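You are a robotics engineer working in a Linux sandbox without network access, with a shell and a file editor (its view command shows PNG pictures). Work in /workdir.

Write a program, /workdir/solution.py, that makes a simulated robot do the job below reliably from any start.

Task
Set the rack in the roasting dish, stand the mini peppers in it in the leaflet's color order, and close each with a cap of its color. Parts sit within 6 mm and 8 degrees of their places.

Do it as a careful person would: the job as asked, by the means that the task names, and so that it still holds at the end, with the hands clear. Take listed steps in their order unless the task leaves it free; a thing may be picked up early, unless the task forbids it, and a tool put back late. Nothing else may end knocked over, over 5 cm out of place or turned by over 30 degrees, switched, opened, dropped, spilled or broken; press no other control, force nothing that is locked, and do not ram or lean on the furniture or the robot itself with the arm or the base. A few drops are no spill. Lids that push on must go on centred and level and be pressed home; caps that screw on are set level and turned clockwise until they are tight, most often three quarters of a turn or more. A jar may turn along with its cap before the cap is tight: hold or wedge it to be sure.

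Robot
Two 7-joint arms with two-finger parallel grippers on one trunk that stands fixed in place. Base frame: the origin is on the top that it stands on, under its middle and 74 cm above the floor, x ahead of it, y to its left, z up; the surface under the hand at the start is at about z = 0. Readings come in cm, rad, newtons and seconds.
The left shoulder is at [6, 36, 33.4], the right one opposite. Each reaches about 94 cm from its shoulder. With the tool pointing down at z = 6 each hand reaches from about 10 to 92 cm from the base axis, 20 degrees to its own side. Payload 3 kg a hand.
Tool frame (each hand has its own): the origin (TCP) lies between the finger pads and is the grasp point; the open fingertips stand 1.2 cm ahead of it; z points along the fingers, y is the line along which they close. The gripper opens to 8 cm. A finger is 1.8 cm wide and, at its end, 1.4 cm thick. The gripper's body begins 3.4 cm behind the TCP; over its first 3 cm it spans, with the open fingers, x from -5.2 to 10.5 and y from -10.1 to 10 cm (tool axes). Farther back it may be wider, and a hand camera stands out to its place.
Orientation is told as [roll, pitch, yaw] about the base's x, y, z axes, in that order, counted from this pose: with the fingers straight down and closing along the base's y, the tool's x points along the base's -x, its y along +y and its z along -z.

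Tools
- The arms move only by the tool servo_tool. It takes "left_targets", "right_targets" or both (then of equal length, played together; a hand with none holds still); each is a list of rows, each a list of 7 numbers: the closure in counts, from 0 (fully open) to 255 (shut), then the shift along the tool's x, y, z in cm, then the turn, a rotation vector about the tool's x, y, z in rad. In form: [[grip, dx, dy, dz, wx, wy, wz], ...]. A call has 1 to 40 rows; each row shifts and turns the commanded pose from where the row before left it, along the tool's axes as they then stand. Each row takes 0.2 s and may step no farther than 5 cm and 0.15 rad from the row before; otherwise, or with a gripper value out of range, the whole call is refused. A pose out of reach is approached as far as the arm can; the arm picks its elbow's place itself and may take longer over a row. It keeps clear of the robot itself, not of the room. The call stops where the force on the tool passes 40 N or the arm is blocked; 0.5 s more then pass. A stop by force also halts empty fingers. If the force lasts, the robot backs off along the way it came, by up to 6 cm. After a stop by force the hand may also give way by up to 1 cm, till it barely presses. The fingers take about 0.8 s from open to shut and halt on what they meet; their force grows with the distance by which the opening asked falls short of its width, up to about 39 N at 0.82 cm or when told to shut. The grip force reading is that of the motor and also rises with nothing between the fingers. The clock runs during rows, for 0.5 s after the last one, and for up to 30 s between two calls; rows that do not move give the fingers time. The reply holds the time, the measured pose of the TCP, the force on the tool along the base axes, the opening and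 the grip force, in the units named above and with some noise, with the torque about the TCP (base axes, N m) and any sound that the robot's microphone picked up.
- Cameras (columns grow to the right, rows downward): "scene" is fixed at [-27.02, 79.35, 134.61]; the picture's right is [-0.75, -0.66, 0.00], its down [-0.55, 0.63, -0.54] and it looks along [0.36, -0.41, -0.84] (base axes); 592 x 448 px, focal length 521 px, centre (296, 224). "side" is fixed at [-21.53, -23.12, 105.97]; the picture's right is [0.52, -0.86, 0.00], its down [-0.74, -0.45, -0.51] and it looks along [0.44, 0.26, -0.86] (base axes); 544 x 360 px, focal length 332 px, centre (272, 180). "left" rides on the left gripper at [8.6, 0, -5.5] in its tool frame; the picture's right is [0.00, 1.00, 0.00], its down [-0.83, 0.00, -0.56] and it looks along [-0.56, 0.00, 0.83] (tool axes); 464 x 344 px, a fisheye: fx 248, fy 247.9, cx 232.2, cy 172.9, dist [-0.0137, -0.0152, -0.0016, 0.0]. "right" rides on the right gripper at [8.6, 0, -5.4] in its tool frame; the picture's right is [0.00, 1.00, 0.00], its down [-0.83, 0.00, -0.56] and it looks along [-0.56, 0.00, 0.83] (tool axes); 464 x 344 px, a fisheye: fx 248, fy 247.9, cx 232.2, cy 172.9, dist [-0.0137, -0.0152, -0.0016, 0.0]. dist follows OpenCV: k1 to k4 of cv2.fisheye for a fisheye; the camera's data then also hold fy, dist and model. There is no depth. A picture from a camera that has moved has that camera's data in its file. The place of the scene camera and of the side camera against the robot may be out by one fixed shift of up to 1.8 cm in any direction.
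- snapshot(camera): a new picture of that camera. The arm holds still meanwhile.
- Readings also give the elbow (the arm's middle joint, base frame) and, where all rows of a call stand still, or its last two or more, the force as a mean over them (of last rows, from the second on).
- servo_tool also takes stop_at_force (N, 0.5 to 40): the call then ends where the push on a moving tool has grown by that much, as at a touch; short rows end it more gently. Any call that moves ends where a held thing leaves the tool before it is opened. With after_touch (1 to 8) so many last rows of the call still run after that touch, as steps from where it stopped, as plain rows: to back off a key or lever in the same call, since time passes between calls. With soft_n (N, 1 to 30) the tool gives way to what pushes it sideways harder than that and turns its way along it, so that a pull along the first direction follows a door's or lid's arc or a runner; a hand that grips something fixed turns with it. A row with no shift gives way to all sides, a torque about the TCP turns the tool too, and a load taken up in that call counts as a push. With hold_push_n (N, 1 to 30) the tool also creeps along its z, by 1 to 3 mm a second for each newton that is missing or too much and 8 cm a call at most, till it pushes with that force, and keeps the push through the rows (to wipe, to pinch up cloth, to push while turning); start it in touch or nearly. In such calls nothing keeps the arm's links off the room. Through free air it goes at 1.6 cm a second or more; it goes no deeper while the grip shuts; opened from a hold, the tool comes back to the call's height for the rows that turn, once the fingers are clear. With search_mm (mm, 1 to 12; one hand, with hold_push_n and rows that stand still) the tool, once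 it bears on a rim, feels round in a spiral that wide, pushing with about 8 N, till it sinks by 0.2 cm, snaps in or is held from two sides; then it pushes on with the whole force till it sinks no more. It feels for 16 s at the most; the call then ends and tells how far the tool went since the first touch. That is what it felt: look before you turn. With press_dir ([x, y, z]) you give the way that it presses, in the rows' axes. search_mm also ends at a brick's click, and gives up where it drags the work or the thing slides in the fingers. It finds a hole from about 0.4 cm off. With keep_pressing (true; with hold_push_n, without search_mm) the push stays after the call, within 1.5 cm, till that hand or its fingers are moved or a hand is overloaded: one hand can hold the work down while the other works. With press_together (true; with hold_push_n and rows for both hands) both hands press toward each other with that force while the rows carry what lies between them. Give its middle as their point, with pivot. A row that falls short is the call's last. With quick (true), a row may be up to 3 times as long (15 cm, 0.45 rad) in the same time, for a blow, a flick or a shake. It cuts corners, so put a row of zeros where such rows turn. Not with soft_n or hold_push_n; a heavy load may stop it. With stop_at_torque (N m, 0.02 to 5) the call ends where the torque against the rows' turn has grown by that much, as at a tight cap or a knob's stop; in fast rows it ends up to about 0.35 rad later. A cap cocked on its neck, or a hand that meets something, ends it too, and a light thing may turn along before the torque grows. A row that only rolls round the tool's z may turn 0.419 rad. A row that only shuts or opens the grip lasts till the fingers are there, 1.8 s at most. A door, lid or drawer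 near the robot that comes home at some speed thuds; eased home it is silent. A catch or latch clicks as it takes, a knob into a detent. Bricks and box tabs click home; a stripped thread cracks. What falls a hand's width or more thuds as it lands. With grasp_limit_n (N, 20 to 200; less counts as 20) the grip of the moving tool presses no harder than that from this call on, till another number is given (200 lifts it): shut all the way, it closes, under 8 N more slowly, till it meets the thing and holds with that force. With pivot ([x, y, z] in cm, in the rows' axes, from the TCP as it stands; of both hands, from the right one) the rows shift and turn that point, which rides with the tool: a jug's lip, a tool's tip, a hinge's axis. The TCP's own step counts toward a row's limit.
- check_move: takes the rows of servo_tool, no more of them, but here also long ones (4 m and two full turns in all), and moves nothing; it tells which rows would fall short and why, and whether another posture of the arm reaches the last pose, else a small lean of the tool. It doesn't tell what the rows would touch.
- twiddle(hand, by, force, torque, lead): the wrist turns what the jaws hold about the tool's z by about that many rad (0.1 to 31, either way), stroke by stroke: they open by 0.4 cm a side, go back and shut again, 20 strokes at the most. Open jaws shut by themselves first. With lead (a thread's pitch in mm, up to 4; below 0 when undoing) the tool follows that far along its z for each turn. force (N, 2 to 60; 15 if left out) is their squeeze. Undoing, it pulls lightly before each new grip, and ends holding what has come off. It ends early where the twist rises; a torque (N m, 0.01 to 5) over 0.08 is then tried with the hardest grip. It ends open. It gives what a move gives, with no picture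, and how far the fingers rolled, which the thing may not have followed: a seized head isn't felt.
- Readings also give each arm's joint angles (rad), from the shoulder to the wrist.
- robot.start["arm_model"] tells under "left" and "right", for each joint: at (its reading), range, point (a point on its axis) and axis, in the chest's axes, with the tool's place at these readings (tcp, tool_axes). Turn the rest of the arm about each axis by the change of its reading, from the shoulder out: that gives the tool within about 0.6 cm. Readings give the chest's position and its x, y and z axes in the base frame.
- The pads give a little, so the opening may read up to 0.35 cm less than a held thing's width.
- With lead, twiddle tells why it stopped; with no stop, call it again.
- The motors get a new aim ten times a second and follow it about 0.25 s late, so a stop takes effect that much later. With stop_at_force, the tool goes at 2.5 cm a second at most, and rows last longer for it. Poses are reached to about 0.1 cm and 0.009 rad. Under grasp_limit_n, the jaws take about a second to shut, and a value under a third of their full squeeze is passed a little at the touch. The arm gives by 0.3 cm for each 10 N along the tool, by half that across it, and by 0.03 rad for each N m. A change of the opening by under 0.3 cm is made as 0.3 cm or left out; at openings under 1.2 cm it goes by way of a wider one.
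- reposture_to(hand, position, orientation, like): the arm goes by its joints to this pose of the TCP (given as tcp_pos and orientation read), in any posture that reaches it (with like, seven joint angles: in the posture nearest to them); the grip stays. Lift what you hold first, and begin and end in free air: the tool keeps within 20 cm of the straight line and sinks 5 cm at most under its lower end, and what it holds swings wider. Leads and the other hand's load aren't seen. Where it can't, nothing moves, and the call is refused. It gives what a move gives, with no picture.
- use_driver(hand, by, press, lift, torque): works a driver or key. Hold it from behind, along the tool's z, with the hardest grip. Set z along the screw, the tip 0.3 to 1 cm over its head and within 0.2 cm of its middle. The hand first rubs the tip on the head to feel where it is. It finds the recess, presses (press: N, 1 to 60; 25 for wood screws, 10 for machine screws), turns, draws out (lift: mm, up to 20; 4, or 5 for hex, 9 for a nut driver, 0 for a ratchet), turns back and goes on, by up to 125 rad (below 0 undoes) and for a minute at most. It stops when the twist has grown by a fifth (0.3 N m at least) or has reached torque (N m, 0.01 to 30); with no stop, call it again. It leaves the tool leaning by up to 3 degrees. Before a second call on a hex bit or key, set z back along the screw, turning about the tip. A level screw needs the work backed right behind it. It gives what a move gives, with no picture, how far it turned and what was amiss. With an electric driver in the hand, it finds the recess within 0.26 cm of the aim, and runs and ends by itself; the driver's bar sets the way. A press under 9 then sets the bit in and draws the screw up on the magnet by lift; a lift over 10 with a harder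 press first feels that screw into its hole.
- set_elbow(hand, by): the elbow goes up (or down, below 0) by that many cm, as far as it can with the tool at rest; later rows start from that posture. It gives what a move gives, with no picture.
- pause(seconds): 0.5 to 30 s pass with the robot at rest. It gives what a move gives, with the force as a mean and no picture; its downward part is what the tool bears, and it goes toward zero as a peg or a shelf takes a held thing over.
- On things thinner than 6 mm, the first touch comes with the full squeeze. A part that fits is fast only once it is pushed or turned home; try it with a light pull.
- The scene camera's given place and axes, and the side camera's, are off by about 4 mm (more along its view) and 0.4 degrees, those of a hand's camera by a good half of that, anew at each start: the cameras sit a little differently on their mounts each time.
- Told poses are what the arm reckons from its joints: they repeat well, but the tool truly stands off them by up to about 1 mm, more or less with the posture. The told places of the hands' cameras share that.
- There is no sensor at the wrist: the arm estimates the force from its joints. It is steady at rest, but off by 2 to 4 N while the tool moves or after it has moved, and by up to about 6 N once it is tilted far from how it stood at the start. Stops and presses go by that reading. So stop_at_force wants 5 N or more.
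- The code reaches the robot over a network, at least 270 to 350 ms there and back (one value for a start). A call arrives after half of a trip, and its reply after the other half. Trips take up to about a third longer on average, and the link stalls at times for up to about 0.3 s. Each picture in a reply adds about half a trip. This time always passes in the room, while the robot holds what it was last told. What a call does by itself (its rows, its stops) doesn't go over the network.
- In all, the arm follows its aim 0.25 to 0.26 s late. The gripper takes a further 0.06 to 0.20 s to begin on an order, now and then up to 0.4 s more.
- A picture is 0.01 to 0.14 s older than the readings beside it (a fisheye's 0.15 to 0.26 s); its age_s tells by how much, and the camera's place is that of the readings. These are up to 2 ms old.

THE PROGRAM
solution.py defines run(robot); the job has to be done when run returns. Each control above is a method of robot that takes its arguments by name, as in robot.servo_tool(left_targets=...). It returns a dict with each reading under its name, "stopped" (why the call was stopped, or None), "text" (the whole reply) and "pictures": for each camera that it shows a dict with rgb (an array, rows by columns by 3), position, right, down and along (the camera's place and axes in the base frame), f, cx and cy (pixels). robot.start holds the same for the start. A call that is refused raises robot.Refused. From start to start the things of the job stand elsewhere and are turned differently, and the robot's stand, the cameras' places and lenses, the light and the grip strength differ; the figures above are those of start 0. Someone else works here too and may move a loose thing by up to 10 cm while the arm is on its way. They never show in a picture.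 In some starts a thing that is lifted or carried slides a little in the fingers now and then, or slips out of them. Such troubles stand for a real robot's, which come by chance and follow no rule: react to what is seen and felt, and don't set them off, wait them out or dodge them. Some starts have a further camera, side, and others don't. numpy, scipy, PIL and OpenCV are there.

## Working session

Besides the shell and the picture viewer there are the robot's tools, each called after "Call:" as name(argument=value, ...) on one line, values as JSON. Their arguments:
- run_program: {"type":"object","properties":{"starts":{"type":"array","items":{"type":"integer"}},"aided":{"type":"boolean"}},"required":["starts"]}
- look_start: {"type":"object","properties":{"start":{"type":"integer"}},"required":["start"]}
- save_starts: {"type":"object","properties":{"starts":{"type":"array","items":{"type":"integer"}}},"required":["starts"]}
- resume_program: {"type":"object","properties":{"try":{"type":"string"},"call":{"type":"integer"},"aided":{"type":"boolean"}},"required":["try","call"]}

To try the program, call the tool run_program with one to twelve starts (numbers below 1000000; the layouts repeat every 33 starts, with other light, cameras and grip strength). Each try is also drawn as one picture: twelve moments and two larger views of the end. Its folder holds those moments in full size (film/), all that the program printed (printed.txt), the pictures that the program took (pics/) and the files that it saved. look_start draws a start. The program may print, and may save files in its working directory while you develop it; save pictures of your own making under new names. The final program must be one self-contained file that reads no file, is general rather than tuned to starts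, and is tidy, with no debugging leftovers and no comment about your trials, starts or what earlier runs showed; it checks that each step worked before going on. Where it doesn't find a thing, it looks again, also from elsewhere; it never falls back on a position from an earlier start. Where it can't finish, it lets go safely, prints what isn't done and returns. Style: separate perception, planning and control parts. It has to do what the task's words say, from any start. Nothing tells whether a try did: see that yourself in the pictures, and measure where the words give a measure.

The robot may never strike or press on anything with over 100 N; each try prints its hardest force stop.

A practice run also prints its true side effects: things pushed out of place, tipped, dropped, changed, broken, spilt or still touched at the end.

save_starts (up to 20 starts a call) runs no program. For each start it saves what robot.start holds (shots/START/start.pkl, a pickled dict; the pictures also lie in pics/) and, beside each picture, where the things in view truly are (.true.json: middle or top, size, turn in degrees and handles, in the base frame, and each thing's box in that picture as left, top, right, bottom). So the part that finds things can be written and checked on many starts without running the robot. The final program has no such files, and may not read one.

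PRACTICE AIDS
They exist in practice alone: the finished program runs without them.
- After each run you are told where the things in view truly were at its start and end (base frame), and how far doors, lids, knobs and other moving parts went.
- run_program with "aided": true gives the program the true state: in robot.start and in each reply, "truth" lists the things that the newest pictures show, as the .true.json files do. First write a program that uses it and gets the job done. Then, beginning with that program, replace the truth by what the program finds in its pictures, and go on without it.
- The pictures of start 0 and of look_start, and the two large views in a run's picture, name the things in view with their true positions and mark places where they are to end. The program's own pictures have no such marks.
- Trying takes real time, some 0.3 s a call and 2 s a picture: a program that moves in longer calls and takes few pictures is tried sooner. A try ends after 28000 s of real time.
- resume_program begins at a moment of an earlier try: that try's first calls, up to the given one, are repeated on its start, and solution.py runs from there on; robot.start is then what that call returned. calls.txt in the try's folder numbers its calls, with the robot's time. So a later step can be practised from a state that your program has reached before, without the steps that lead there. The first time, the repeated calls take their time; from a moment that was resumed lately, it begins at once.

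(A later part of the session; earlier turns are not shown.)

Call:
run_program(starts=[215,218,222,223,224,225,226,227,228,229,230,231], aided=true)

```text
start 215: the program ran to its end; ended at 844 s after 386 calls; force stops 0; side effects: none; picture: runs/030_start215/film.png
truly, at the start (base frame, cm): cream roasting dish middle [26.3, 19.6, 1.7], turned -94.0 degrees; steel pepper rack middle [23.0, 60.3, 2.5], turned -93.0 degrees; red mini pepper middle [66.6, -25.8, 2.3], turned 155.0 degrees; red pepper cap middle [46.9, 54.6, 2.9], turned -90.0 degrees; yellow mini pepper middle [32.4, -12.6, 3.8], turned -84.0 degrees; yellow pepper cap middle [39.0, 46.9, 2.9], turned -50.0 degrees; green mini pepper middle [31.4, -39.4, 3.8], turned 56.0 degrees; green pepper cap middle [38.5, 76.4, 2.1], turned -148.0 degrees; orange mini pepper middle [29.2, -16.6, 3.3], turned -102.0 degrees; orange pepper cap middle [46.9, 62.4, 2.9], turned 30.0 degrees; orange mini pepper middle [33.2, -21.1, 3.8], turned -44.0 degrees; orange pepper cap middle [52.8, 46.8, 2.1], turned 109.0 degrees; green mini pepper middle [18.8, -10.1, 3.8], turned 49.0 degrees; green pepper cap middle [39.0, 54.6, 2.9], turned 110.0 degrees; yellow mini pepper middle [19.6, -36.1, 3.8], turned 52.0 degrees; yellow pepper cap middle [48.3, 76.0, 2.4], turned -131.0 degrees
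truly, at the end (base frame, cm): cream roasting dish middle [26.3, 19.6, 1.7], turned -94.0 degrees; steel pepper rack middle [26.3, 19.5, 2.9], turned -94.0 degrees; red mini pepper middle [21.2, 8.1, 3.2], turned 28.0 degrees; red pepper cap middle [21.2, 8.0, 7.3], turned -179.0 degrees; yellow mini pepper middle [31.0, 23.3, 3.2], turned -130.0 degrees; yellow pepper cap middle [21.6, 15.9, 7.3], turned -121.0 degrees; green mini pepper middle [30.4, 15.5, 3.2], turned 33.0 degrees; green pepper cap middle [22.1, 24.0, 7.3], turned -102.0 degrees; orange mini pepper middle [29.8, 7.2, 3.2], turned -154.0 degrees; orange pepper cap middle [22.8, 31.9, 7.3], turned -81.0 degrees; orange mini pepper middle [22.9, 31.9, 3.2], turned -67.0 degrees; orange pepper cap middle [29.8, 7.4, 7.3], turned -86.0 degrees; green mini pepper middle [22.2, 23.9, 3.2], turned -2.0 degrees; green pepper cap middle [30.3, 15.5, 7.3], turned 1.0 degrees; yellow mini pepper middle [21.5, 15.8, 3.2], turned 54.0 degrees; yellow pepper cap middle [31.1, 23.3, 7.3], turned -49.0 degrees
#191 Trying again: no pepper can be brought to its place.
#386 The job is done.
cpu 121 pics 85 t 844.2

start 218: the program ran to its end; ended at 822 s after 383 calls; force stops 0; side effects: none; picture: runs/030_start218/film.png
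truly, at the start (base frame, cm): cream roasting dish middle [27.1, 23.4, 1.7], turned -89.0 degrees; steel pepper rack middle [23.0, 64.9, 2.5], turned -92.0 degrees; red mini pepper middle [19.7, -13.4, 3.8], turned -88.0 degrees; red pepper cap middle [46.9, 59.6, 2.9], turned -90.0 degrees; yellow mini pepper middle [30.0, -9.8, 3.8], turned -117.0 degrees; yellow pepper cap middle [39.0, 51.9, 2.9], turned -50.0 degrees; green mini pepper middle [40.4, -28.1, 2.3], turned 105.0 degrees; green pepper cap middle [39.0, 77.5, 2.9], turned 112.0 degrees; orange mini pepper middle [12.6, -12.8, 2.8], turned 10.0 degrees; orange pepper cap middle [52.7, 67.3, 2.3], turned 95.0 degrees; orange mini pepper middle [32.9, -19.4, 3.8], turned -91.0 degrees; orange pepper cap middle [46.9, 51.9, 2.9], turned 70.0 degrees; green mini pepper middle [16.8, -3.5, 3.8], turned -31.0 degrees; green pepper cap middle [39.0, 59.6, 2.9], turned 110.0 degrees; yellow mini pepper middle [20.8, -40.7, 2.3], turned 8.0 degrees; yellow pepper cap middle [52.6, 77.2, 2.3], turned -16.0 degrees
truly, at the end (base frame, cm): cream roasting dish middle [27.1, 23.4, 1.7], turned -89.0 degrees; steel pepper rack middle [27.1, 23.3, 2.9], turned -89.0 degrees; red mini pepper middle [31.1, 35.3, 3.2], turned -16.0 degrees; red pepper cap middle [23.1, 11.3, 7.3], turned 133.0 degrees; yellow mini pepper middle [23.0, 19.1, 3.2], turned -140.0 degrees; yellow pepper cap middle [22.9, 19.2, 7.3], turned -144.0 degrees; green mini pepper middle [31.5, 19.2, 3.2], turned 136.0 degrees; green pepper cap middle [31.6, 19.2, 7.3], turned -82.0 degrees; orange mini pepper middle [22.4, 35.1, 3.2], turned -37.0 degrees; orange pepper cap middle [22.5, 35.2, 7.3], turned -87.0 degrees; orange mini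 pepper middle [31.8, 11.3, 3.2], turned -136.0 degrees; orange pepper cap middle [31.8, 11.3, 7.3], turned -43.0 degrees; green mini pepper middle [22.7, 27.1, 3.2], turned -118.0 degrees; green pepper cap middle [22.8, 27.2, 7.3], turned -67.0 degrees; yellow mini pepper middle [31.2, 27.4, 3.2], turned -27.0 degrees; yellow pepper cap middle [31.2, 27.3, 7.3], turned -154.0 degrees
#209 Trying again: the yellow pepper could not be set down there.
#383 The job is done.
cpu 136 pics 81 t 821.5

start 222: the program ran to its end; ended at 734 s after 349 calls; force stops 0; side effects: none; picture: runs/030_start222/film.png
truly, at the start (base frame, cm): cream roasting dish middle [30.4, 17.1, 1.7], turned -88.0 degrees; steel pepper rack middle [28.2, 62.2, 2.5], turned -99.0 degrees; red mini pepper middle [15.0, -26.7, 2.8], turned 104.0 degrees; red pepper cap middle [55.1, 54.9, 2.9], turned -96.0 degrees; yellow mini pepper middle [33.1, -9.9, 3.8], turned -39.0 degrees; yellow pepper cap middle [46.4, 48.0, 2.9], turned -56.0 degrees; green mini pepper middle [37.3, -46.4, 2.3], turned -168.0 degrees; green pepper cap middle [48.3, 73.5, 2.9], turned 5.0 degrees; orange mini pepper middle [23.9, -24.6, 3.8], turned 171.0 degrees; orange pepper cap middle [55.9, 62.6, 2.9], turned 24.0 degrees; orange mini pepper middle [32.4, -19.9, 3.8], turned 159.0 degrees; orange pepper cap middle [56.7, 47.5, 2.9], turned 14.0 degrees; green mini pepper middle [16.0, -12.9, 2.8], turned 21.0 degrees; green pepper cap middle [47.2, 55.7, 2.9], turned 104.0 degrees; yellow mini pepper middle [27.5, -37.7, 3.8], turned -12.0 degrees; yellow pepper cap middle [56.7, 70.3, 2.9], turned 144.0 degrees
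truly, at the end (base frame, cm): cream roasting dish middle [30.4, 17.1, 1.7], turned -88.0 degrees; steel pepper rack middle [30.4, 17.0, 2.9], turned -88.0 degrees; red mini pepper middle [34.3, 29.2, 3.2], turned 104.0 degrees; red pepper cap middle [34.2, 29.2, 7.3], turned 91.0 degrees; yellow mini pepper middle [34.5, 21.4, 3.2], turned -3.0 degrees; yellow pepper cap middle [34.6, 21.3, 7.3], turned -60.0 degrees; green mini pepper middle [35.1, 13.0, 3.2], turned 90.0 degrees; green pepper cap middle [26.0, 21.1, 7.3], turned 5.0 degrees; orange mini pepper middle [34.9, 5.2, 3.2], turned -169.0 degrees; orange pepper cap middle [25.8, 28.9, 7.3], turned -95.0 degrees; orange mini pepper middle [25.7, 28.8, 3.2], turned 133.0 degrees; orange pepper cap middle [35.0, 5.4, 7.3], turned -12.0 degrees; green mini pepper middle [25.9, 21.1, 3.2], turned -71.0 degrees; green pepper cap middle [34.9, 13.1, 7.3], turned 61.0 degrees; yellow mini pepper middle [26.3, 12.9, 3.2], turned -22.0 degrees; yellow pepper cap middle [26.3, 12.9, 7.3], turned -109.0 degrees
#234 Trying again: the red cap is not where it was.
#349 The job is done.
cpu 125 pics 75 t 734.2

start 223: the program did not end by itself; ended at 698 s after 330 calls; force stops 0; side effects: none; picture: runs/030_start223/film.png
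truly, at the start (base frame, cm): cream roasting dish middle [30.3, 11.5, 1.7], turned -90.0 degrees; steel pepper rack middle [27.5, 54.6, 2.5], turned -87.0 degrees; red mini pepper middle [16.4, -28.2, 2.8], turned 19.0 degrees; red pepper cap middle [54.6, 48.6, 2.9], turned -25.0 degrees; yellow mini pepper middle [35.6, -14.2, 3.8], turned -9.0 degrees; yellow pepper cap middle [44.0, 41.9, 2.9], turned -50.0 degrees; green mini pepper middle [34.4, -41.4, 3.8], turned 18.0 degrees; green pepper cap middle [44.0, 65.1, 2.9], turned -10.0 degrees; orange mini pepper middle [24.7, -31.5, 3.8], turned -15.0 degrees; orange pepper cap middle [52.0, 57.4, 2.9], turned 30.0 degrees; orange mini pepper middle [33.3, -23.5, 3.8], turned 10.0 degrees; orange pepper cap middle [54.6, 38.9, 2.9], turned -61.0 degrees; green mini pepper middle [17.5, -14.1, 2.8], turned -26.0 degrees; green pepper cap middle [44.0, 49.6, 2.9], turned 110.0 degrees; yellow mini pepper middle [27.1, -49.4, 2.3], turned 2.0 degrees; yellow pepper cap middle [55.3, 68.7, 2.9], turned -141.0 degrees
truly, at the end (base frame, cm): cream roasting dish middle [30.3, 11.5, 1.7], turned -90.0 degrees; steel pepper rack middle [30.3, 11.4, 2.9], turned -90.0 degrees; red mini pepper middle [34.6, 23.4, 3.2], turned 121.0 degrees; red pepper cap middle [34.7, 23.5, 7.3], turned -109.0 degrees; yellow mini pepper middle [25.9, 7.4, 3.2], turned -14.0 degrees; yellow pepper cap middle [25.8, 7.4, 7.3], turned -79.0 degrees; green mini pepper middle [25.9, 15.4, 3.2], turned 47.0 degrees; green pepper cap middle [44.0, 65.1, 2.9], turned -10.0 degrees; orange mini pepper middle [26.2, 23.4, 3.2], turned -86.0 degrees; orange pepper cap middle [26.1, 23.4, 7.3], turned 88.0 degrees; orange mini pepper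 middle [34.5, -0.7, 3.2], turned 33.0 degrees; orange pepper cap middle [54.6, 38.9, 2.9], turned -61.0 degrees; green mini pepper middle [34.6, 7.4, 3.2], turned 44.0 degrees; green pepper cap middle [26.0, 15.5, 7.3], turned 32.0 degrees; yellow mini pepper middle [34.7, 15.4, 3.2], turned -68.0 degrees; yellow pepper cap middle [34.7, 15.4, 7.3], turned 110.0 degrees
#98 Trying again: the red pepper could not be set down there.
#210 Trying again: the yellow pepper can't be taken as it lies.
#280 Trying again: the fingers closed to 0.0 cm on the red cap.

start 224: the program ran to its end; ended at 763 s after 351 calls; force stops 0; side effects: none; picture: runs/030_start224/film.png
truly, at the start (base frame, cm): cream roasting dish middle [27.1, 23.4, 1.7], turned -90.0 degrees; steel pepper rack middle [22.8, 65.4, 2.5], turned -91.0 degrees; red mini pepper middle [10.7, -17.2, 2.8], turned 84.0 degrees; red pepper cap middle [47.8, 59.5, 2.9], turned -92.0 degrees; yellow mini pepper middle [28.9, -1.8, 3.8], turned -80.0 degrees; yellow pepper cap middle [39.7, 52.0, 2.9], turned -52.0 degrees; green mini pepper middle [32.7, -31.3, 3.8], turned -89.0 degrees; green pepper cap middle [40.4, 75.3, 2.9], turned -12.0 degrees; orange mini pepper middle [17.7, -11.1, 3.8], turned -177.0 degrees; orange pepper cap middle [48.1, 67.3, 2.9], turned 28.0 degrees; orange mini pepper middle [28.3, -13.5, 3.8], turned 10.0 degrees; orange pepper cap middle [47.6, 51.8, 2.9], turned 68.0 degrees; green mini pepper middle [15.2, -3.3, 3.8], turned 17.0 degrees; green pepper cap middle [39.9, 59.8, 2.9], turned 108.0 degrees; yellow mini pepper middle [19.0, -40.5, 2.3], turned -173.0 degrees; yellow pepper cap middle [51.0, 78.5, 2.9], turned 16.0 degrees
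truly, at the end (base frame, cm): cream roasting dish middle [27.1, 23.4, 1.7], turned -90.0 degrees; steel pepper rack middle [26.9, 23.5, 2.9], turned -90.0 degrees; red mini pepper middle [31.1, 35.4, 3.2], turned 83.0 degrees; red pepper cap middle [22.9, 11.5, 7.3], turned 150.0 degrees; yellow mini pepper middle [22.7, 19.5, 3.2], turned -135.0 degrees; yellow pepper cap middle [31.6, 27.6, 7.3], turned -49.0 degrees; green mini pepper middle [22.6, 27.6, 3.2], turned -142.0 degrees; green pepper cap middle [31.2, 19.4, 7.3], turned -115.0 degrees; orange mini pepper middle [31.4, 11.5, 3.2], turned -170.0 degrees; orange pepper cap middle [22.6, 35.6, 7.3], turned -47.0 degrees; orange mini pepper middle [22.7, 35.5, 3.2], turned -87.0 degrees; orange pepper cap middle [31.5, 11.6, 7.3], turned -19.0 degrees; green mini pepper middle [31.3, 19.4, 3.2], turned 39.0 degrees; green pepper cap middle [22.7, 27.5, 7.3], turned -40.0 degrees; yellow mini pepper middle [31.5, 27.5, 3.2], turned -128.0 degrees; yellow pepper cap middle [22.8, 19.6, 7.3], turned 30.0 degrees
#351 The job is done.
cpu 131 pics 75 t 762.5

start 225: the program ran to its end; ended at 714 s after 338 calls; force stops 0; side effects: none; picture: runs/030_start225/film.png
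truly, at the start (base frame, cm): cream roasting dish middle [31.3, 19.0, 1.7], turned -86.0 degrees; steel pepper rack middle [27.3, 60.4, 2.5], turned -97.0 degrees; red mini pepper middle [25.1, -10.8, 3.8], turned 73.0 degrees; red pepper cap middle [57.5, 54.4, 2.4], turned -173.0 degrees; yellow mini pepper middle [37.9, -6.4, 3.8], turned 8.0 degrees; yellow pepper cap middle [44.0, 46.9, 2.9], turned -50.0 degrees; green mini pepper middle [36.6, -45.4, 2.3], turned -12.0 degrees; green pepper cap middle [43.4, 72.1, 2.9], turned 75.0 degrees; orange mini pepper middle [24.7, -26.5, 3.8], turned -15.0 degrees; orange pepper cap middle [51.9, 62.4, 2.9], turned 30.0 degrees; orange mini pepper middle [35.9, -15.0, 3.8], turned 52.0 degrees; orange pepper cap middle [52.4, 43.8, 2.9], turned -13.0 degrees; green mini pepper middle [15.5, -21.6, 2.8], turned -122.0 degrees; green pepper cap middle [44.0, 54.6, 2.9], turned 110.0 degrees; yellow mini pepper middle [22.1, -38.1, 3.8], turned -177.0 degrees; yellow pepper cap middle [52.7, 76.4, 2.3], turned -110.0 degrees
truly, at the end (base frame, cm): cream roasting dish middle [31.3, 19.0, 1.7], turned -86.0 degrees; steel pepper rack middle [31.3, 18.9, 2.9], turned -86.0 degrees; red mini pepper middle [28.0, 6.6, 3.2], turned 128.0 degrees; red pepper cap middle [27.8, 6.7, 7.3], turned -15.0 degrees; yellow mini pepper middle [35.1, 23.2, 3.2], turned -20.0 degrees; yellow pepper cap middle [27.2, 14.8, 7.3], turned -79.0 degrees; green mini pepper middle [35.7, 15.3, 3.2], turned -153.0 degrees; green pepper cap middle [35.8, 15.3, 7.3], turned 59.0 degrees; orange mini pepper middle [26.1, 30.4, 3.2], turned -70.0 degrees; orange pepper cap middle [26.0, 30.4, 7.3], turned -58.0 degrees; orange mini pepper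 middle [36.7, 7.1, 3.2], turned 21.0 degrees; orange pepper cap middle [36.6, 7.2, 7.3], turned -56.0 degrees; green mini pepper middle [26.8, 22.5, 3.2], turned 140.0 degrees; green pepper cap middle [26.7, 22.6, 7.3], turned -10.0 degrees; yellow mini pepper middle [27.3, 14.7, 3.2], turned 93.0 degrees; yellow pepper cap middle [35.2, 23.4, 7.3], turned -76.0 degrees
#158 Trying again: the fingers closed to 0.0 cm on the orange pepper.
#338 The job is done.
cpu 130 pics 75 t 714.2

start 226: the program ran to its end; ended at 876 s after 425 calls; force stops 0; side effects: none; picture: runs/030_start226/film.png
truly, at the start (base frame, cm): cream roasting dish middle [25.5, 23.0, 1.7], turned -90.0 degrees; steel pepper rack middle [22.4, 64.0, 2.5], turned -95.0 degrees; red mini pepper middle [19.7, -13.5, 3.8], turned -90.0 degrees; red pepper cap middle [47.7, 58.5, 2.9], turned -175.0 degrees; yellow mini pepper middle [38.8, -3.2, 2.3], turned -102.0 degrees; yellow pepper cap middle [41.0, 50.8, 2.9], turned 162.0 degrees; green mini pepper middle [30.4, -31.7, 3.8], turned 37.0 degrees; green pepper cap middle [38.2, 81.1, 2.3], turned 64.0 degrees; orange mini pepper middle [11.0, -10.1, 2.8], turned 98.0 degrees; orange pepper cap middle [47.0, 67.4, 2.9], turned 30.0 degrees; orange mini pepper middle [28.3, -13.5, 3.8], turned 10.0 degrees; orange pepper cap middle [52.6, 50.6, 2.3], turned 97.0 degrees; green mini pepper middle [19.7, -5.5, 3.8], turned 35.0 degrees; green pepper cap middle [39.0, 59.6, 2.9], turned 110.0 degrees; yellow mini pepper middle [19.3, -26.2, 3.8], turned 146.0 degrees; yellow pepper cap middle [48.0, 77.6, 2.9], turned -8.0 degrees
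truly, at the end (base frame, cm): cream roasting dish middle [25.5, 23.0, 1.7], turned -90.0 degrees; steel pepper rack middle [25.4, 22.9, 2.9], turned -90.0 degrees; red mini pepper middle [29.9, 34.7, 3.2], turned -84.0 degrees; red pepper cap middle [21.3, 10.9, 7.3], turned 118.0 degrees; yellow mini pepper middle [29.7, 27.0, 3.2], turned 58.0 degrees; yellow pepper cap middle [21.3, 19.1, 7.3], turned 10.0 degrees; green mini pepper middle [21.2, 26.8, 3.2], turned 8.0 degrees; green pepper cap middle [29.9, 19.0, 7.3], turned 114.0 degrees; orange mini pepper middle [21.2, 34.9, 3.2], turned 163.0 degrees; orange pepper cap middle [21.1, 34.8, 7.3], turned -96.0 degrees; orange mini pepper middle [29.9, 10.9, 3.2], turned -42.0 degrees; orange pepper cap middle [29.9, 10.8, 7.3], turned -104.0 degrees; green mini pepper middle [29.7, 18.9, 3.2], turned 78.0 degrees; green pepper cap middle [21.2, 27.0, 7.3], turned -25.0 degrees; yellow mini pepper middle [21.3, 19.1, 3.2], turned 67.0 degrees; yellow pepper cap middle [29.8, 26.9, 7.3], turned -69.0 degrees
#425 The job is done.
cpu 135 pics 84 t 876.0

start 227: the program ran to its end; ended at 800 s after 363 calls; force stops 0; side effects: none; picture: runs/030_start227/film.png
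truly, at the start (base frame, cm): cream roasting dish middle [31.2, 18.6, 1.7], turned -90.0 degrees; steel pepper rack middle [27.0, 60.7, 2.5], turned -92.0 degrees; red mini pepper middle [23.7, -19.5, 3.8], turned -91.0 degrees; red pepper cap middle [53.1, 58.2, 2.9], turned -146.0 degrees; yellow mini pepper middle [43.8, -9.5, 2.3], turned -92.0 degrees; yellow pepper cap middle [44.0, 46.9, 2.9], turned -50.0 degrees; green mini pepper middle [31.7, -46.9, 2.3], turned -8.0 degrees; green pepper cap middle [44.0, 70.1, 2.9], turned -10.0 degrees; orange mini pepper middle [23.5, -27.5, 3.8], turned -16.0 degrees; orange pepper cap middle [55.9, 67.3, 2.9], turned 76.0 degrees; orange mini pepper middle [43.6, -20.3, 2.3], turned 74.0 degrees; orange pepper cap middle [55.6, 44.3, 2.9], turned -169.0 degrees; green mini pepper middle [15.4, -11.3, 2.8], turned -141.0 degrees; green pepper cap middle [44.0, 54.6, 2.9], turned 110.0 degrees; yellow mini pepper middle [21.2, -39.7, 3.8], turned 2.0 degrees; yellow pepper cap middle [54.8, 76.4, 2.3], turned -56.0 degrees
truly, at the end (base frame, cm): cream roasting dish middle [31.2, 18.6, 1.7], turned -90.0 degrees; steel pepper rack middle [31.1, 18.5, 2.9], turned -91.0 degrees; red mini pepper middle [26.5, 6.5, 3.2], turned -42.0 degrees; red pepper cap middle [26.6, 6.5, 7.3], turned -101.0 degrees; yellow mini pepper middle [35.5, 22.5, 3.2], turned 36.0 degrees; yellow pepper cap middle [26.6, 14.7, 7.3], turned -142.0 degrees; green mini pepper middle [35.5, 14.4, 3.2], turned -171.0 degrees; green pepper cap middle [27.1, 22.6, 7.3], turned -34.0 degrees; orange mini pepper middle [27.1, 30.5, 3.2], turned -77.0 degrees; orange pepper cap middle [35.3, 6.6, 7.3], turned -55.0 degrees; orange mini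 pepper middle [35.4, 6.7, 3.2], turned 138.0 degrees; orange pepper cap middle [27.0, 30.6, 7.3], turned 47.0 degrees; green mini pepper middle [27.0, 22.7, 3.2], turned -179.0 degrees; green pepper cap middle [35.6, 14.5, 7.3], turned 17.0 degrees; yellow mini pepper middle [26.6, 14.6, 3.2], turned -112.0 degrees; yellow pepper cap middle [35.6, 22.4, 7.3], turned 81.0 degrees
#363 The job is done.
cpu 121 pics 75 t 799.9

start 228: the program ran to its end; ended at 825 s after 399 calls; force stops 0; side effects: none; picture: runs/030_start228/film.png
truly, at the start (base frame, cm): cream roasting dish middle [32.0, 19.1, 1.7], turned -92.0 degrees; steel pepper rack middle [28.8, 58.4, 2.5], turned -91.0 degrees; red mini pepper middle [15.7, -20.8, 2.8], turned 128.0 degrees; red pepper cap middle [51.9, 54.6, 2.9], turned -90.0 degrees; yellow mini pepper middle [43.9, -8.2, 2.3], turned -112.0 degrees; yellow pepper cap middle [44.0, 46.9, 2.9], turned -50.0 degrees; green mini pepper middle [44.7, -18.4, 2.3], turned 66.0 degrees; green pepper cap middle [44.0, 70.2, 2.9], turned -10.0 degrees; orange mini pepper middle [24.7, -26.5, 3.8], turned -15.0 degrees; orange pepper cap middle [51.9, 62.4, 2.9], turned 30.0 degrees; orange mini pepper middle [29.4, -16.4, 3.8], turned 97.0 degrees; orange pepper cap middle [57.6, 47.7, 2.3], turned 95.0 degrees; green mini pepper middle [21.3, -7.3, 3.8], turned 3.0 degrees; green pepper cap middle [44.0, 54.6, 2.9], turned 110.0 degrees; yellow mini pepper middle [21.2, -37.6, 3.8], turned 51.0 degrees; yellow pepper cap middle [53.6, 74.4, 2.9], turned 16.0 degrees
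truly, at the end (base frame, cm): cream roasting dish middle [32.0, 19.1, 1.7], turned -92.0 degrees; steel pepper rack middle [32.0, 19.0, 2.9], turned -92.0 degrees; red mini pepper middle [27.2, 7.2, 3.2], turned -168.0 degrees; red pepper cap middle [36.8, 30.8, 7.3], turned -87.0 degrees; yellow mini pepper middle [36.4, 23.0, 3.2], turned 103.0 degrees; yellow pepper cap middle [36.4, 22.9, 7.3], turned -38.0 degrees; green mini pepper middle [36.2, 14.8, 3.2], turned 18.0 degrees; green pepper cap middle [27.8, 23.0, 7.3], turned -69.0 degrees; orange mini pepper middle [28.0, 31.2, 3.2], turned -65.0 degrees; orange pepper cap middle [28.2, 31.1, 7.3], turned -50.0 degrees; orange mini pepper middle [35.8, 6.9, 3.2], turned 147.0 degrees; orange pepper cap middle [35.8, 6.8, 7.3], turned -138.0 degrees; green mini pepper middle [27.6, 23.0, 3.2], turned -9.0 degrees; green pepper cap middle [36.1, 14.7, 7.3], turned 16.0 degrees; yellow mini pepper middle [27.4, 15.4, 3.2], turned -114.0 degrees; yellow pepper cap middle [27.5, 15.4, 7.3], turned -70.0 degrees
#75 Trying again: the green pepper can't be taken as it lies.
#162 Trying again: the yellow pepper can't be taken as it lies.
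#265 Trying again: the yellow cap need not go there after all.
#399 The job is done.
cpu 138 pics 90 t 824.4

start 229: the program ran to its end; ended at 960 s after 422 calls; force stops 0; side effects: none; picture: runs/030_start229/film.png
truly, at the start (base frame, cm): cream roasting dish middle [31.8, 16.6, 1.7], turned -85.0 degrees; steel pepper rack middle [27.6, 63.3, 2.5], turned -86.0 degrees; red mini pepper middle [13.5, -17.1, 2.3], turned -103.0 degrees; red pepper cap middle [54.1, 54.9, 2.9], turned 169.0 degrees; yellow mini pepper middle [28.0, -10.0, 3.8], turned -83.0 degrees; yellow pepper cap middle [44.0, 46.9, 2.9], turned -50.0 degrees; green mini pepper middle [35.8, -36.6, 3.8], turned -151.0 degrees; green pepper cap middle [48.9, 76.3, 2.1], turned 173.0 degrees; orange mini pepper middle [24.7, -26.5, 3.8], turned -15.0 degrees; orange pepper cap middle [57.8, 63.8, 2.1], turned 31.0 degrees; orange mini pepper middle [40.3, -15.0, 2.8], turned -67.0 degrees; orange pepper cap middle [51.9, 46.9, 2.9], turned 70.0 degrees; green mini pepper middle [14.8, -8.6, 2.8], turned 171.0 degrees; green pepper cap middle [44.0, 54.6, 2.9], turned 110.0 degrees; yellow mini pepper middle [26.9, -45.7, 2.3], turned -25.0 degrees; yellow pepper cap middle [57.2, 75.7, 2.3], turned 25.0 degrees
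truly, at the end (base frame, cm): cream roasting dish middle [31.8, 16.6, 1.7], turned -85.0 degrees; steel pepper rack middle [31.9, 16.5, 2.9], turned -85.0 degrees; red mini pepper middle [28.6, 4.4, 3.2], turned 100.0 degrees; red pepper cap middle [28.5, 4.2, 7.3], turned -173.0 degrees; yellow mini pepper middle [27.7, 12.1, 3.2], turned -69.0 degrees; yellow pepper cap middle [27.8, 12.2, 7.3], turned -109.0 degrees; green mini pepper middle [27.0, 20.3, 3.2], turned -160.0 degrees; green pepper cap middle [27.1, 20.2, 7.3], turned -136.0 degrees; orange mini pepper middle [37.3, 5.0, 3.2], turned -58.0 degrees; orange pepper cap middle [26.7, 28.2, 7.3], turned -154.0 degrees; orange mini pepper middle [26.5, 28.2, 3.2], turned -98.0 degrees; orange pepper cap middle [37.3, 5.1, 7.3], turned 41.0 degrees; green mini pepper middle [36.5, 13.1, 3.2], turned -145.0 degrees; green pepper cap middle [36.6, 13.1, 7.3], turned 170.0 degrees; yellow mini pepper middle [35.6, 20.9, 3.2], turned -92.0 degrees; yellow pepper cap middle [35.7, 20.9, 7.3], turned -169.0 degrees
#125 Trying again: the fingers closed to 0.1 cm on the green pepper.
#154 Trying again: the orange pepper slipped out of the fingers.
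#186 Trying again: the yellow pepper can't be taken as it lies.
#218 Trying again: the yellow pepper could not be set down there.
#245 Trying again: the red pepper can't be taken as it lies.
#422 The job is done.
cpu 152 pics 88 t 960.3

start 230: the program ran to its end; ended at 689 s after 338 calls; force stops 0; side effects: none; picture: runs/030_start230/film.png
truly, at the start (base frame, cm): cream roasting dish middle [30.6, 18.5, 1.7], turned -83.0 degrees; steel pepper rack middle [29.5, 62.3, 2.5], turned -91.0 degrees; red mini pepper middle [13.5, -23.1, 2.8], turned 52.0 degrees; red pepper cap middle [52.9, 54.2, 2.9], turned -91.0 degrees; yellow mini pepper middle [32.0, -7.6, 3.8], turned -156.0 degrees; yellow pepper cap middle [44.9, 46.6, 2.9], turned -51.0 degrees; green mini pepper middle [32.6, -41.6, 2.8], turned 59.0 degrees; green pepper cap middle [44.7, 73.9, 2.9], turned 133.0 degrees; orange mini pepper middle [22.0, -24.0, 3.8], turned 34.0 degrees; orange pepper cap middle [52.9, 62.0, 2.9], turned 29.0 degrees; orange mini pepper middle [30.0, -18.7, 3.8], turned 12.0 degrees; orange pepper cap middle [58.6, 46.1, 2.3], turned -170.0 degrees; green mini pepper middle [20.6, -8.5, 3.8], turned 163.0 degrees; green pepper cap middle [44.9, 54.3, 2.9], turned 109.0 degrees; yellow mini pepper middle [23.4, -38.4, 3.8], turned 128.0 degrees; yellow pepper cap middle [53.0, 69.8, 2.9], turned 149.0 degrees
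truly, at the end (base frame, cm): cream roasting dish middle [30.6, 18.5, 1.7], turned -83.0 degrees; steel pepper rack middle [30.6, 18.5, 2.9], turned -84.0 degrees; red mini pepper middle [27.5, 6.2, 3.2], turned -28.0 degrees; red pepper cap middle [27.5, 6.2, 7.3], turned -178.0 degrees; yellow mini pepper middle [26.8, 14.1, 3.2], turned -158.0 degrees; yellow pepper cap middle [26.6, 14.0, 7.3], turned -109.0 degrees; green mini pepper middle [26.0, 22.0, 3.2], turned 51.0 degrees; green pepper cap middle [35.1, 15.1, 7.3], turned 36.0 degrees; orange mini pepper middle [24.9, 29.7, 3.2], turned -37.0 degrees; orange pepper cap middle [25.0, 29.9, 7.3], turned -110.0 degrees; orange mini pepper middle [36.3, 7.2, 3.2], turned -13.0 degrees; orange pepper cap middle [36.2, 7.1, 7.3], turned 15.0 degrees; green mini pepper middle [35.2, 15.0, 3.2], turned 132.0 degrees; green pepper cap middle [25.8, 22.1, 7.3], turned -143.0 degrees; yellow mini pepper middle [34.2, 23.0, 3.2], turned 53.0 degrees; yellow pepper cap middle [34.3, 22.8, 7.3], turned 79.0 degrees
#338 The job is done.
cpu 114 pics 75 t 689.0

start 231: the program ran to its end; ended at 697 s after 342 calls; force stops 0; side effects: none; picture: runs/030_start231/film.png
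truly, at the start (base frame, cm): cream roasting dish middle [31.3, 18.9, 1.7], turned -91.0 degrees; steel pepper rack middle [27.3, 58.1, 2.5], turned -85.0 degrees; red mini pepper middle [24.8, -18.7, 3.8], turned -89.0 degrees; red pepper cap middle [53.9, 53.3, 2.9], turned 147.0 degrees; yellow mini pepper middle [34.7, -10.2, 3.8], turned 155.0 degrees; yellow pepper cap middle [44.0, 46.9, 2.9], turned -50.0 degrees; green mini pepper middle [37.3, -34.4, 3.8], turned 124.0 degrees; green pepper cap middle [43.7, 72.6, 2.9], turned -56.0 degrees; orange mini pepper middle [22.3, -12.1, 3.8], turned 2.0 degrees; orange pepper cap middle [55.5, 60.7, 2.9], turned -96.0 degrees; orange mini pepper middle [33.4, -18.6, 3.8], turned 11.0 degrees; orange pepper cap middle [57.8, 45.7, 2.1], turned 12.0 degrees; green mini pepper middle [15.2, -26.5, 2.8], turned 71.0 degrees; green pepper cap middle [44.0, 54.6, 2.9], turned 110.0 degrees; yellow mini pepper middle [20.7, -39.0, 3.8], turned -52.0 degrees; yellow pepper cap middle [55.5, 70.0, 2.9], turned 175.0 degrees
truly, at the end (base frame, cm): cream roasting dish middle [31.3, 18.9, 1.7], turned -91.0 degrees; steel pepper rack middle [31.2, 18.9, 2.9], turned -91.0 degrees; red mini pepper middle [35.7, 30.8, 3.2], turned -49.0 degrees; red pepper cap middle [26.4, 7.0, 7.3], turned 108.0 degrees; yellow mini pepper middle [35.7, 22.8, 3.2], turned 149.0 degrees; yellow pepper cap middle [35.8, 22.8, 7.3], turned -150.0 degrees; green mini pepper middle [26.8, 22.8, 3.2], turned 142.0 degrees; green pepper cap middle [27.0, 22.9, 7.3], turned -134.0 degrees; orange mini pepper middle [27.3, 30.8, 3.2], turned -82.0 degrees; orange pepper cap middle [27.4, 30.7, 7.3], turned 113.0 degrees; orange mini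 pepper middle [35.4, 6.8, 3.2], turned -31.0 degrees; orange pepper cap middle [35.3, 6.7, 7.3], turned -43.0 degrees; green mini pepper middle [35.5, 14.9, 3.2], turned -27.0 degrees; green pepper cap middle [35.6, 14.8, 7.3], turned 25.0 degrees; yellow mini pepper middle [26.7, 15.3, 3.2], turned -146.0 degrees; yellow pepper cap middle [26.7, 15.1, 7.3], turned -17.0 degrees
#96 Trying again: the right arm found no free way.
#153 Trying again: the fingers closed to 0.0 cm on the red pepper.
#342 The job is done.
cpu 120 pics 74 t 697.1
```

```bash
cd /workdir; ls -la runs/030_start223 | head; cat runs/030_start223/printed.txt; tail -12 runs/030_start223/calls.txt | cut -c1-250; ls -la --time-style=full-iso runs/030_start22[2-4]/printed.txt; ls -la --time-style=full-iso runs/030_start223/pics | tail -4; free -m; dmesg 2>/dev/null | tail
```

```text
total 1660
drwxr-xr-x   4 agent agent    4096 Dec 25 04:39 .
drwxr-xr-x 123 agent agent    4096 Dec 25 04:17 ..
-rw-r--r--   1 agent agent    7475 Jan  1  1970 calls.txt
drwxr-xr-x   2 agent agent    4096 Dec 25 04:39 film
-rw-r--r--   1 agent agent 1537903 Jan  1  1970 film.png
drwxr-xr-x   2 agent agent    4096 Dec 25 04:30 pics
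-rw-r--r--   1 agent agent     190 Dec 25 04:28 printed.txt
-rw-r--r--   1 agent agent  127425 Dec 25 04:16 solution.py
#98 Trying again: the red pepper could not be set down there.
#210 Trying again: the yellow pepper can't be taken as it lies.
#280 Trying again: the fingers closed to 0.0 cm on the red cap.
319 674.9 s servo_tool
320 679.0 s servo_tool
321 680.8 s servo_tool
322 682.9 s servo_tool
323 685.0 s reposture_to
324 687.0 s reposture_to
325 687.3 s snapshot
326 689.4 s servo_tool
327 693.9 s servo_tool
328 695.1 s servo_tool
329 697.2 s servo_tool
330 697.6 s snapshot
-rw-r--r-- 1 agent agent  98 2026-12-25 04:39:17.762113774 +0000 runs/030_start222/printed.txt
-rw-r--r-- 1 agent agent 190 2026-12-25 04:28:16.877134803 +0000 runs/030_start223/printed.txt
-rw-r--r-- 1 agent agent  46 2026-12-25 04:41:14.339719997 +0000 runs/030_start224/printed.txt
-rw-r--r-- 1 agent agent    269 1970-01-01 00:00:00.000000000 +0000 372_left.json
-rw-r--r-- 1 agent agent 229091 1970-01-01 00:00:00.000000000 +0000 372_left.png
-rw-r--r-- 1 agent agent    269 1970-01-01 00:00:00.000000000 +0000 377_left.json
-rw-r--r-- 1 agent agent 231471 1970-01-01 00:00:00.000000000 +0000 377_left.png
               total        used        free      shared  buff/cache   available
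Mem:            3984         375        3236          13         610        3609
Swap:              0           0           0
```

```bash
cd /workdir/dev; python3 judge.py 030_start215 030_start218 030_start222 030_start22[4-9] 030_start23[01] 2>&1 | tail; ls -d ../runs/030*; cat ../src/70_control.py
```

```text
Traceback (most recent call last):
  File "/workdir/dev/judge.py", line 21, in <module>
    for r in sys.argv[1:]: judge(r.replace('runs/',''))
                           ~~~~~^^^^^^^^^^^^^^^^^^^^^^^
  File "/workdir/dev/judge.py", line 6, in judge
    D=getlog(run);T=None
  File "/workdir/dev/ov.py", line 8, in getlog
    if run not in _c: _c[run]=pickle.load(open(f'/workdir/runs/{run}/log.pkl','rb'))
                                          ~~~~^^^^^^^^^^^^^^^^^^^^^^^^^^^^^^^^^^^^^
FileNotFoundError: [Errno 2] No such file or directory: '/workdir/runs/030_start22[4-9]/log.pkl'
../runs/030_start215
../runs/030_start218
../runs/030_start222
../runs/030_start223
../runs/030_start224
../runs/030_start225
../runs/030_start226
../runs/030_start227
../runs/030_start228
../runs/030_start229
../runs/030_start230
../runs/030_start231
# ----------------------------------------------------------------------------------------------
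# Control
# ----------------------------------------------------------------------------------------------

FULL_GAP, SHUT = 8.0, 255


class Control:
    """Moves the arms and the fingers, and checks that they went where they were sent."""

    def __init__(self, robot):
        self.robot = robot
        self.arms = {hand: Arm(robot.start, hand) for hand in HANDS}
        self.state = robot.start
        self.closure = dict.fromkeys(HANDS, 0)

    def tool(self, hand):
        rotation = Rotation.from_euler("xyz", self.state[f"{hand}_orientation"]).as_matrix() @ TOOL_DOWN
        return pose(self.state[f"{hand}_tcp_pos"], rotation)

    def postures(self):
        return {hand: np.array(self.state[f"{hand}_joint angles"], float) for hand in HANDS}

    def gap(self, hand):
        return self.state[f"{hand}_finger_gap"]

    def stopped_by(self, *reasons):
        return any(reason in (self.state.get("stopped") or "") for reason in reasons)

    def lost_hold(self):
        return self.stopped_by("left the tool")

    def bumped(self):
        return self.stopped_by("passed its limit", "was blocked")

    def picture(self, hand):
        return self.robot.snapshot(camera=hand)["pictures"][hand]

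    def servo(self, hand, rows, **options):
        self.state = self.robot.servo_tool(**{f"{hand}_targets": [[float(v) for v in row] for row in rows]}, **options)

    def rows_to(self, hand, goal, step):
        now = self.tool(hand)
        shift = goal[:3, 3] - now[:3, 3]
        spin = Rotation.from_matrix(now[:3, :3].T @ goal[:3, :3]).as_rotvec()
        count = int(np.clip(np.ceil(max(np.linalg.norm(shift) / step, np.linalg.norm(spin) / 0.1)), 1, 38))
        frames = now[:3, :3] @ Rotation.from_rotvec(np.outer(np.arange(count) / count, spin)).as_matrix()
        return [[self.closure[hand], *(shift / count) @ frame, *spin / count] for frame in frames]

    def slide(self, hand, goal):
        """Move the tool in a straight line through free air."""
        self.servo(hand, self.rows_to(hand, goal, 1.5))

    def lower(self, hand, goal, touch):
        """Move the tool down to the goal, stopping at a touch. Gives how far above it it ended."""
        self.servo(hand, self.rows_to(hand, goal, 0.4), stop_at_force=touch)
        return self.tool(hand)[2, 3] - goal[2, 3]

    def repose(self, hand, q):
        """Go to the posture by the joints. Returns False if the robot refuses that."""
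        goal = self.arms[hand].forward(q)[0]
        orientation = Rotation.from_matrix(goal[:3, :3] @ TOOL_DOWN).as_euler("xyz")
        try:
            self.state = self.robot.reposture_to(hand=hand, position=goal[:3, 3].tolist(),
                                                 orientation=orientation.tolist(), like=q.tolist())
        except self.robot.Refused:
            return False
        return True

    def open(self, hand, gap=FULL_GAP):
        closure = round(SHUT * (1 - gap / FULL_GAP))
        if closure != self.closure[hand]:
            self.closure[hand] = closure
            self.servo(hand, [[closure, 0, 0, 0, 0, 0, 0]])

    def close(self, hand, force):
        self.closure[hand] = SHUT
        self.servo(hand, [[SHUT, 0, 0, 0, 0, 0, 0]], grasp_limit_n=force)
        return self.gap(hand)
```

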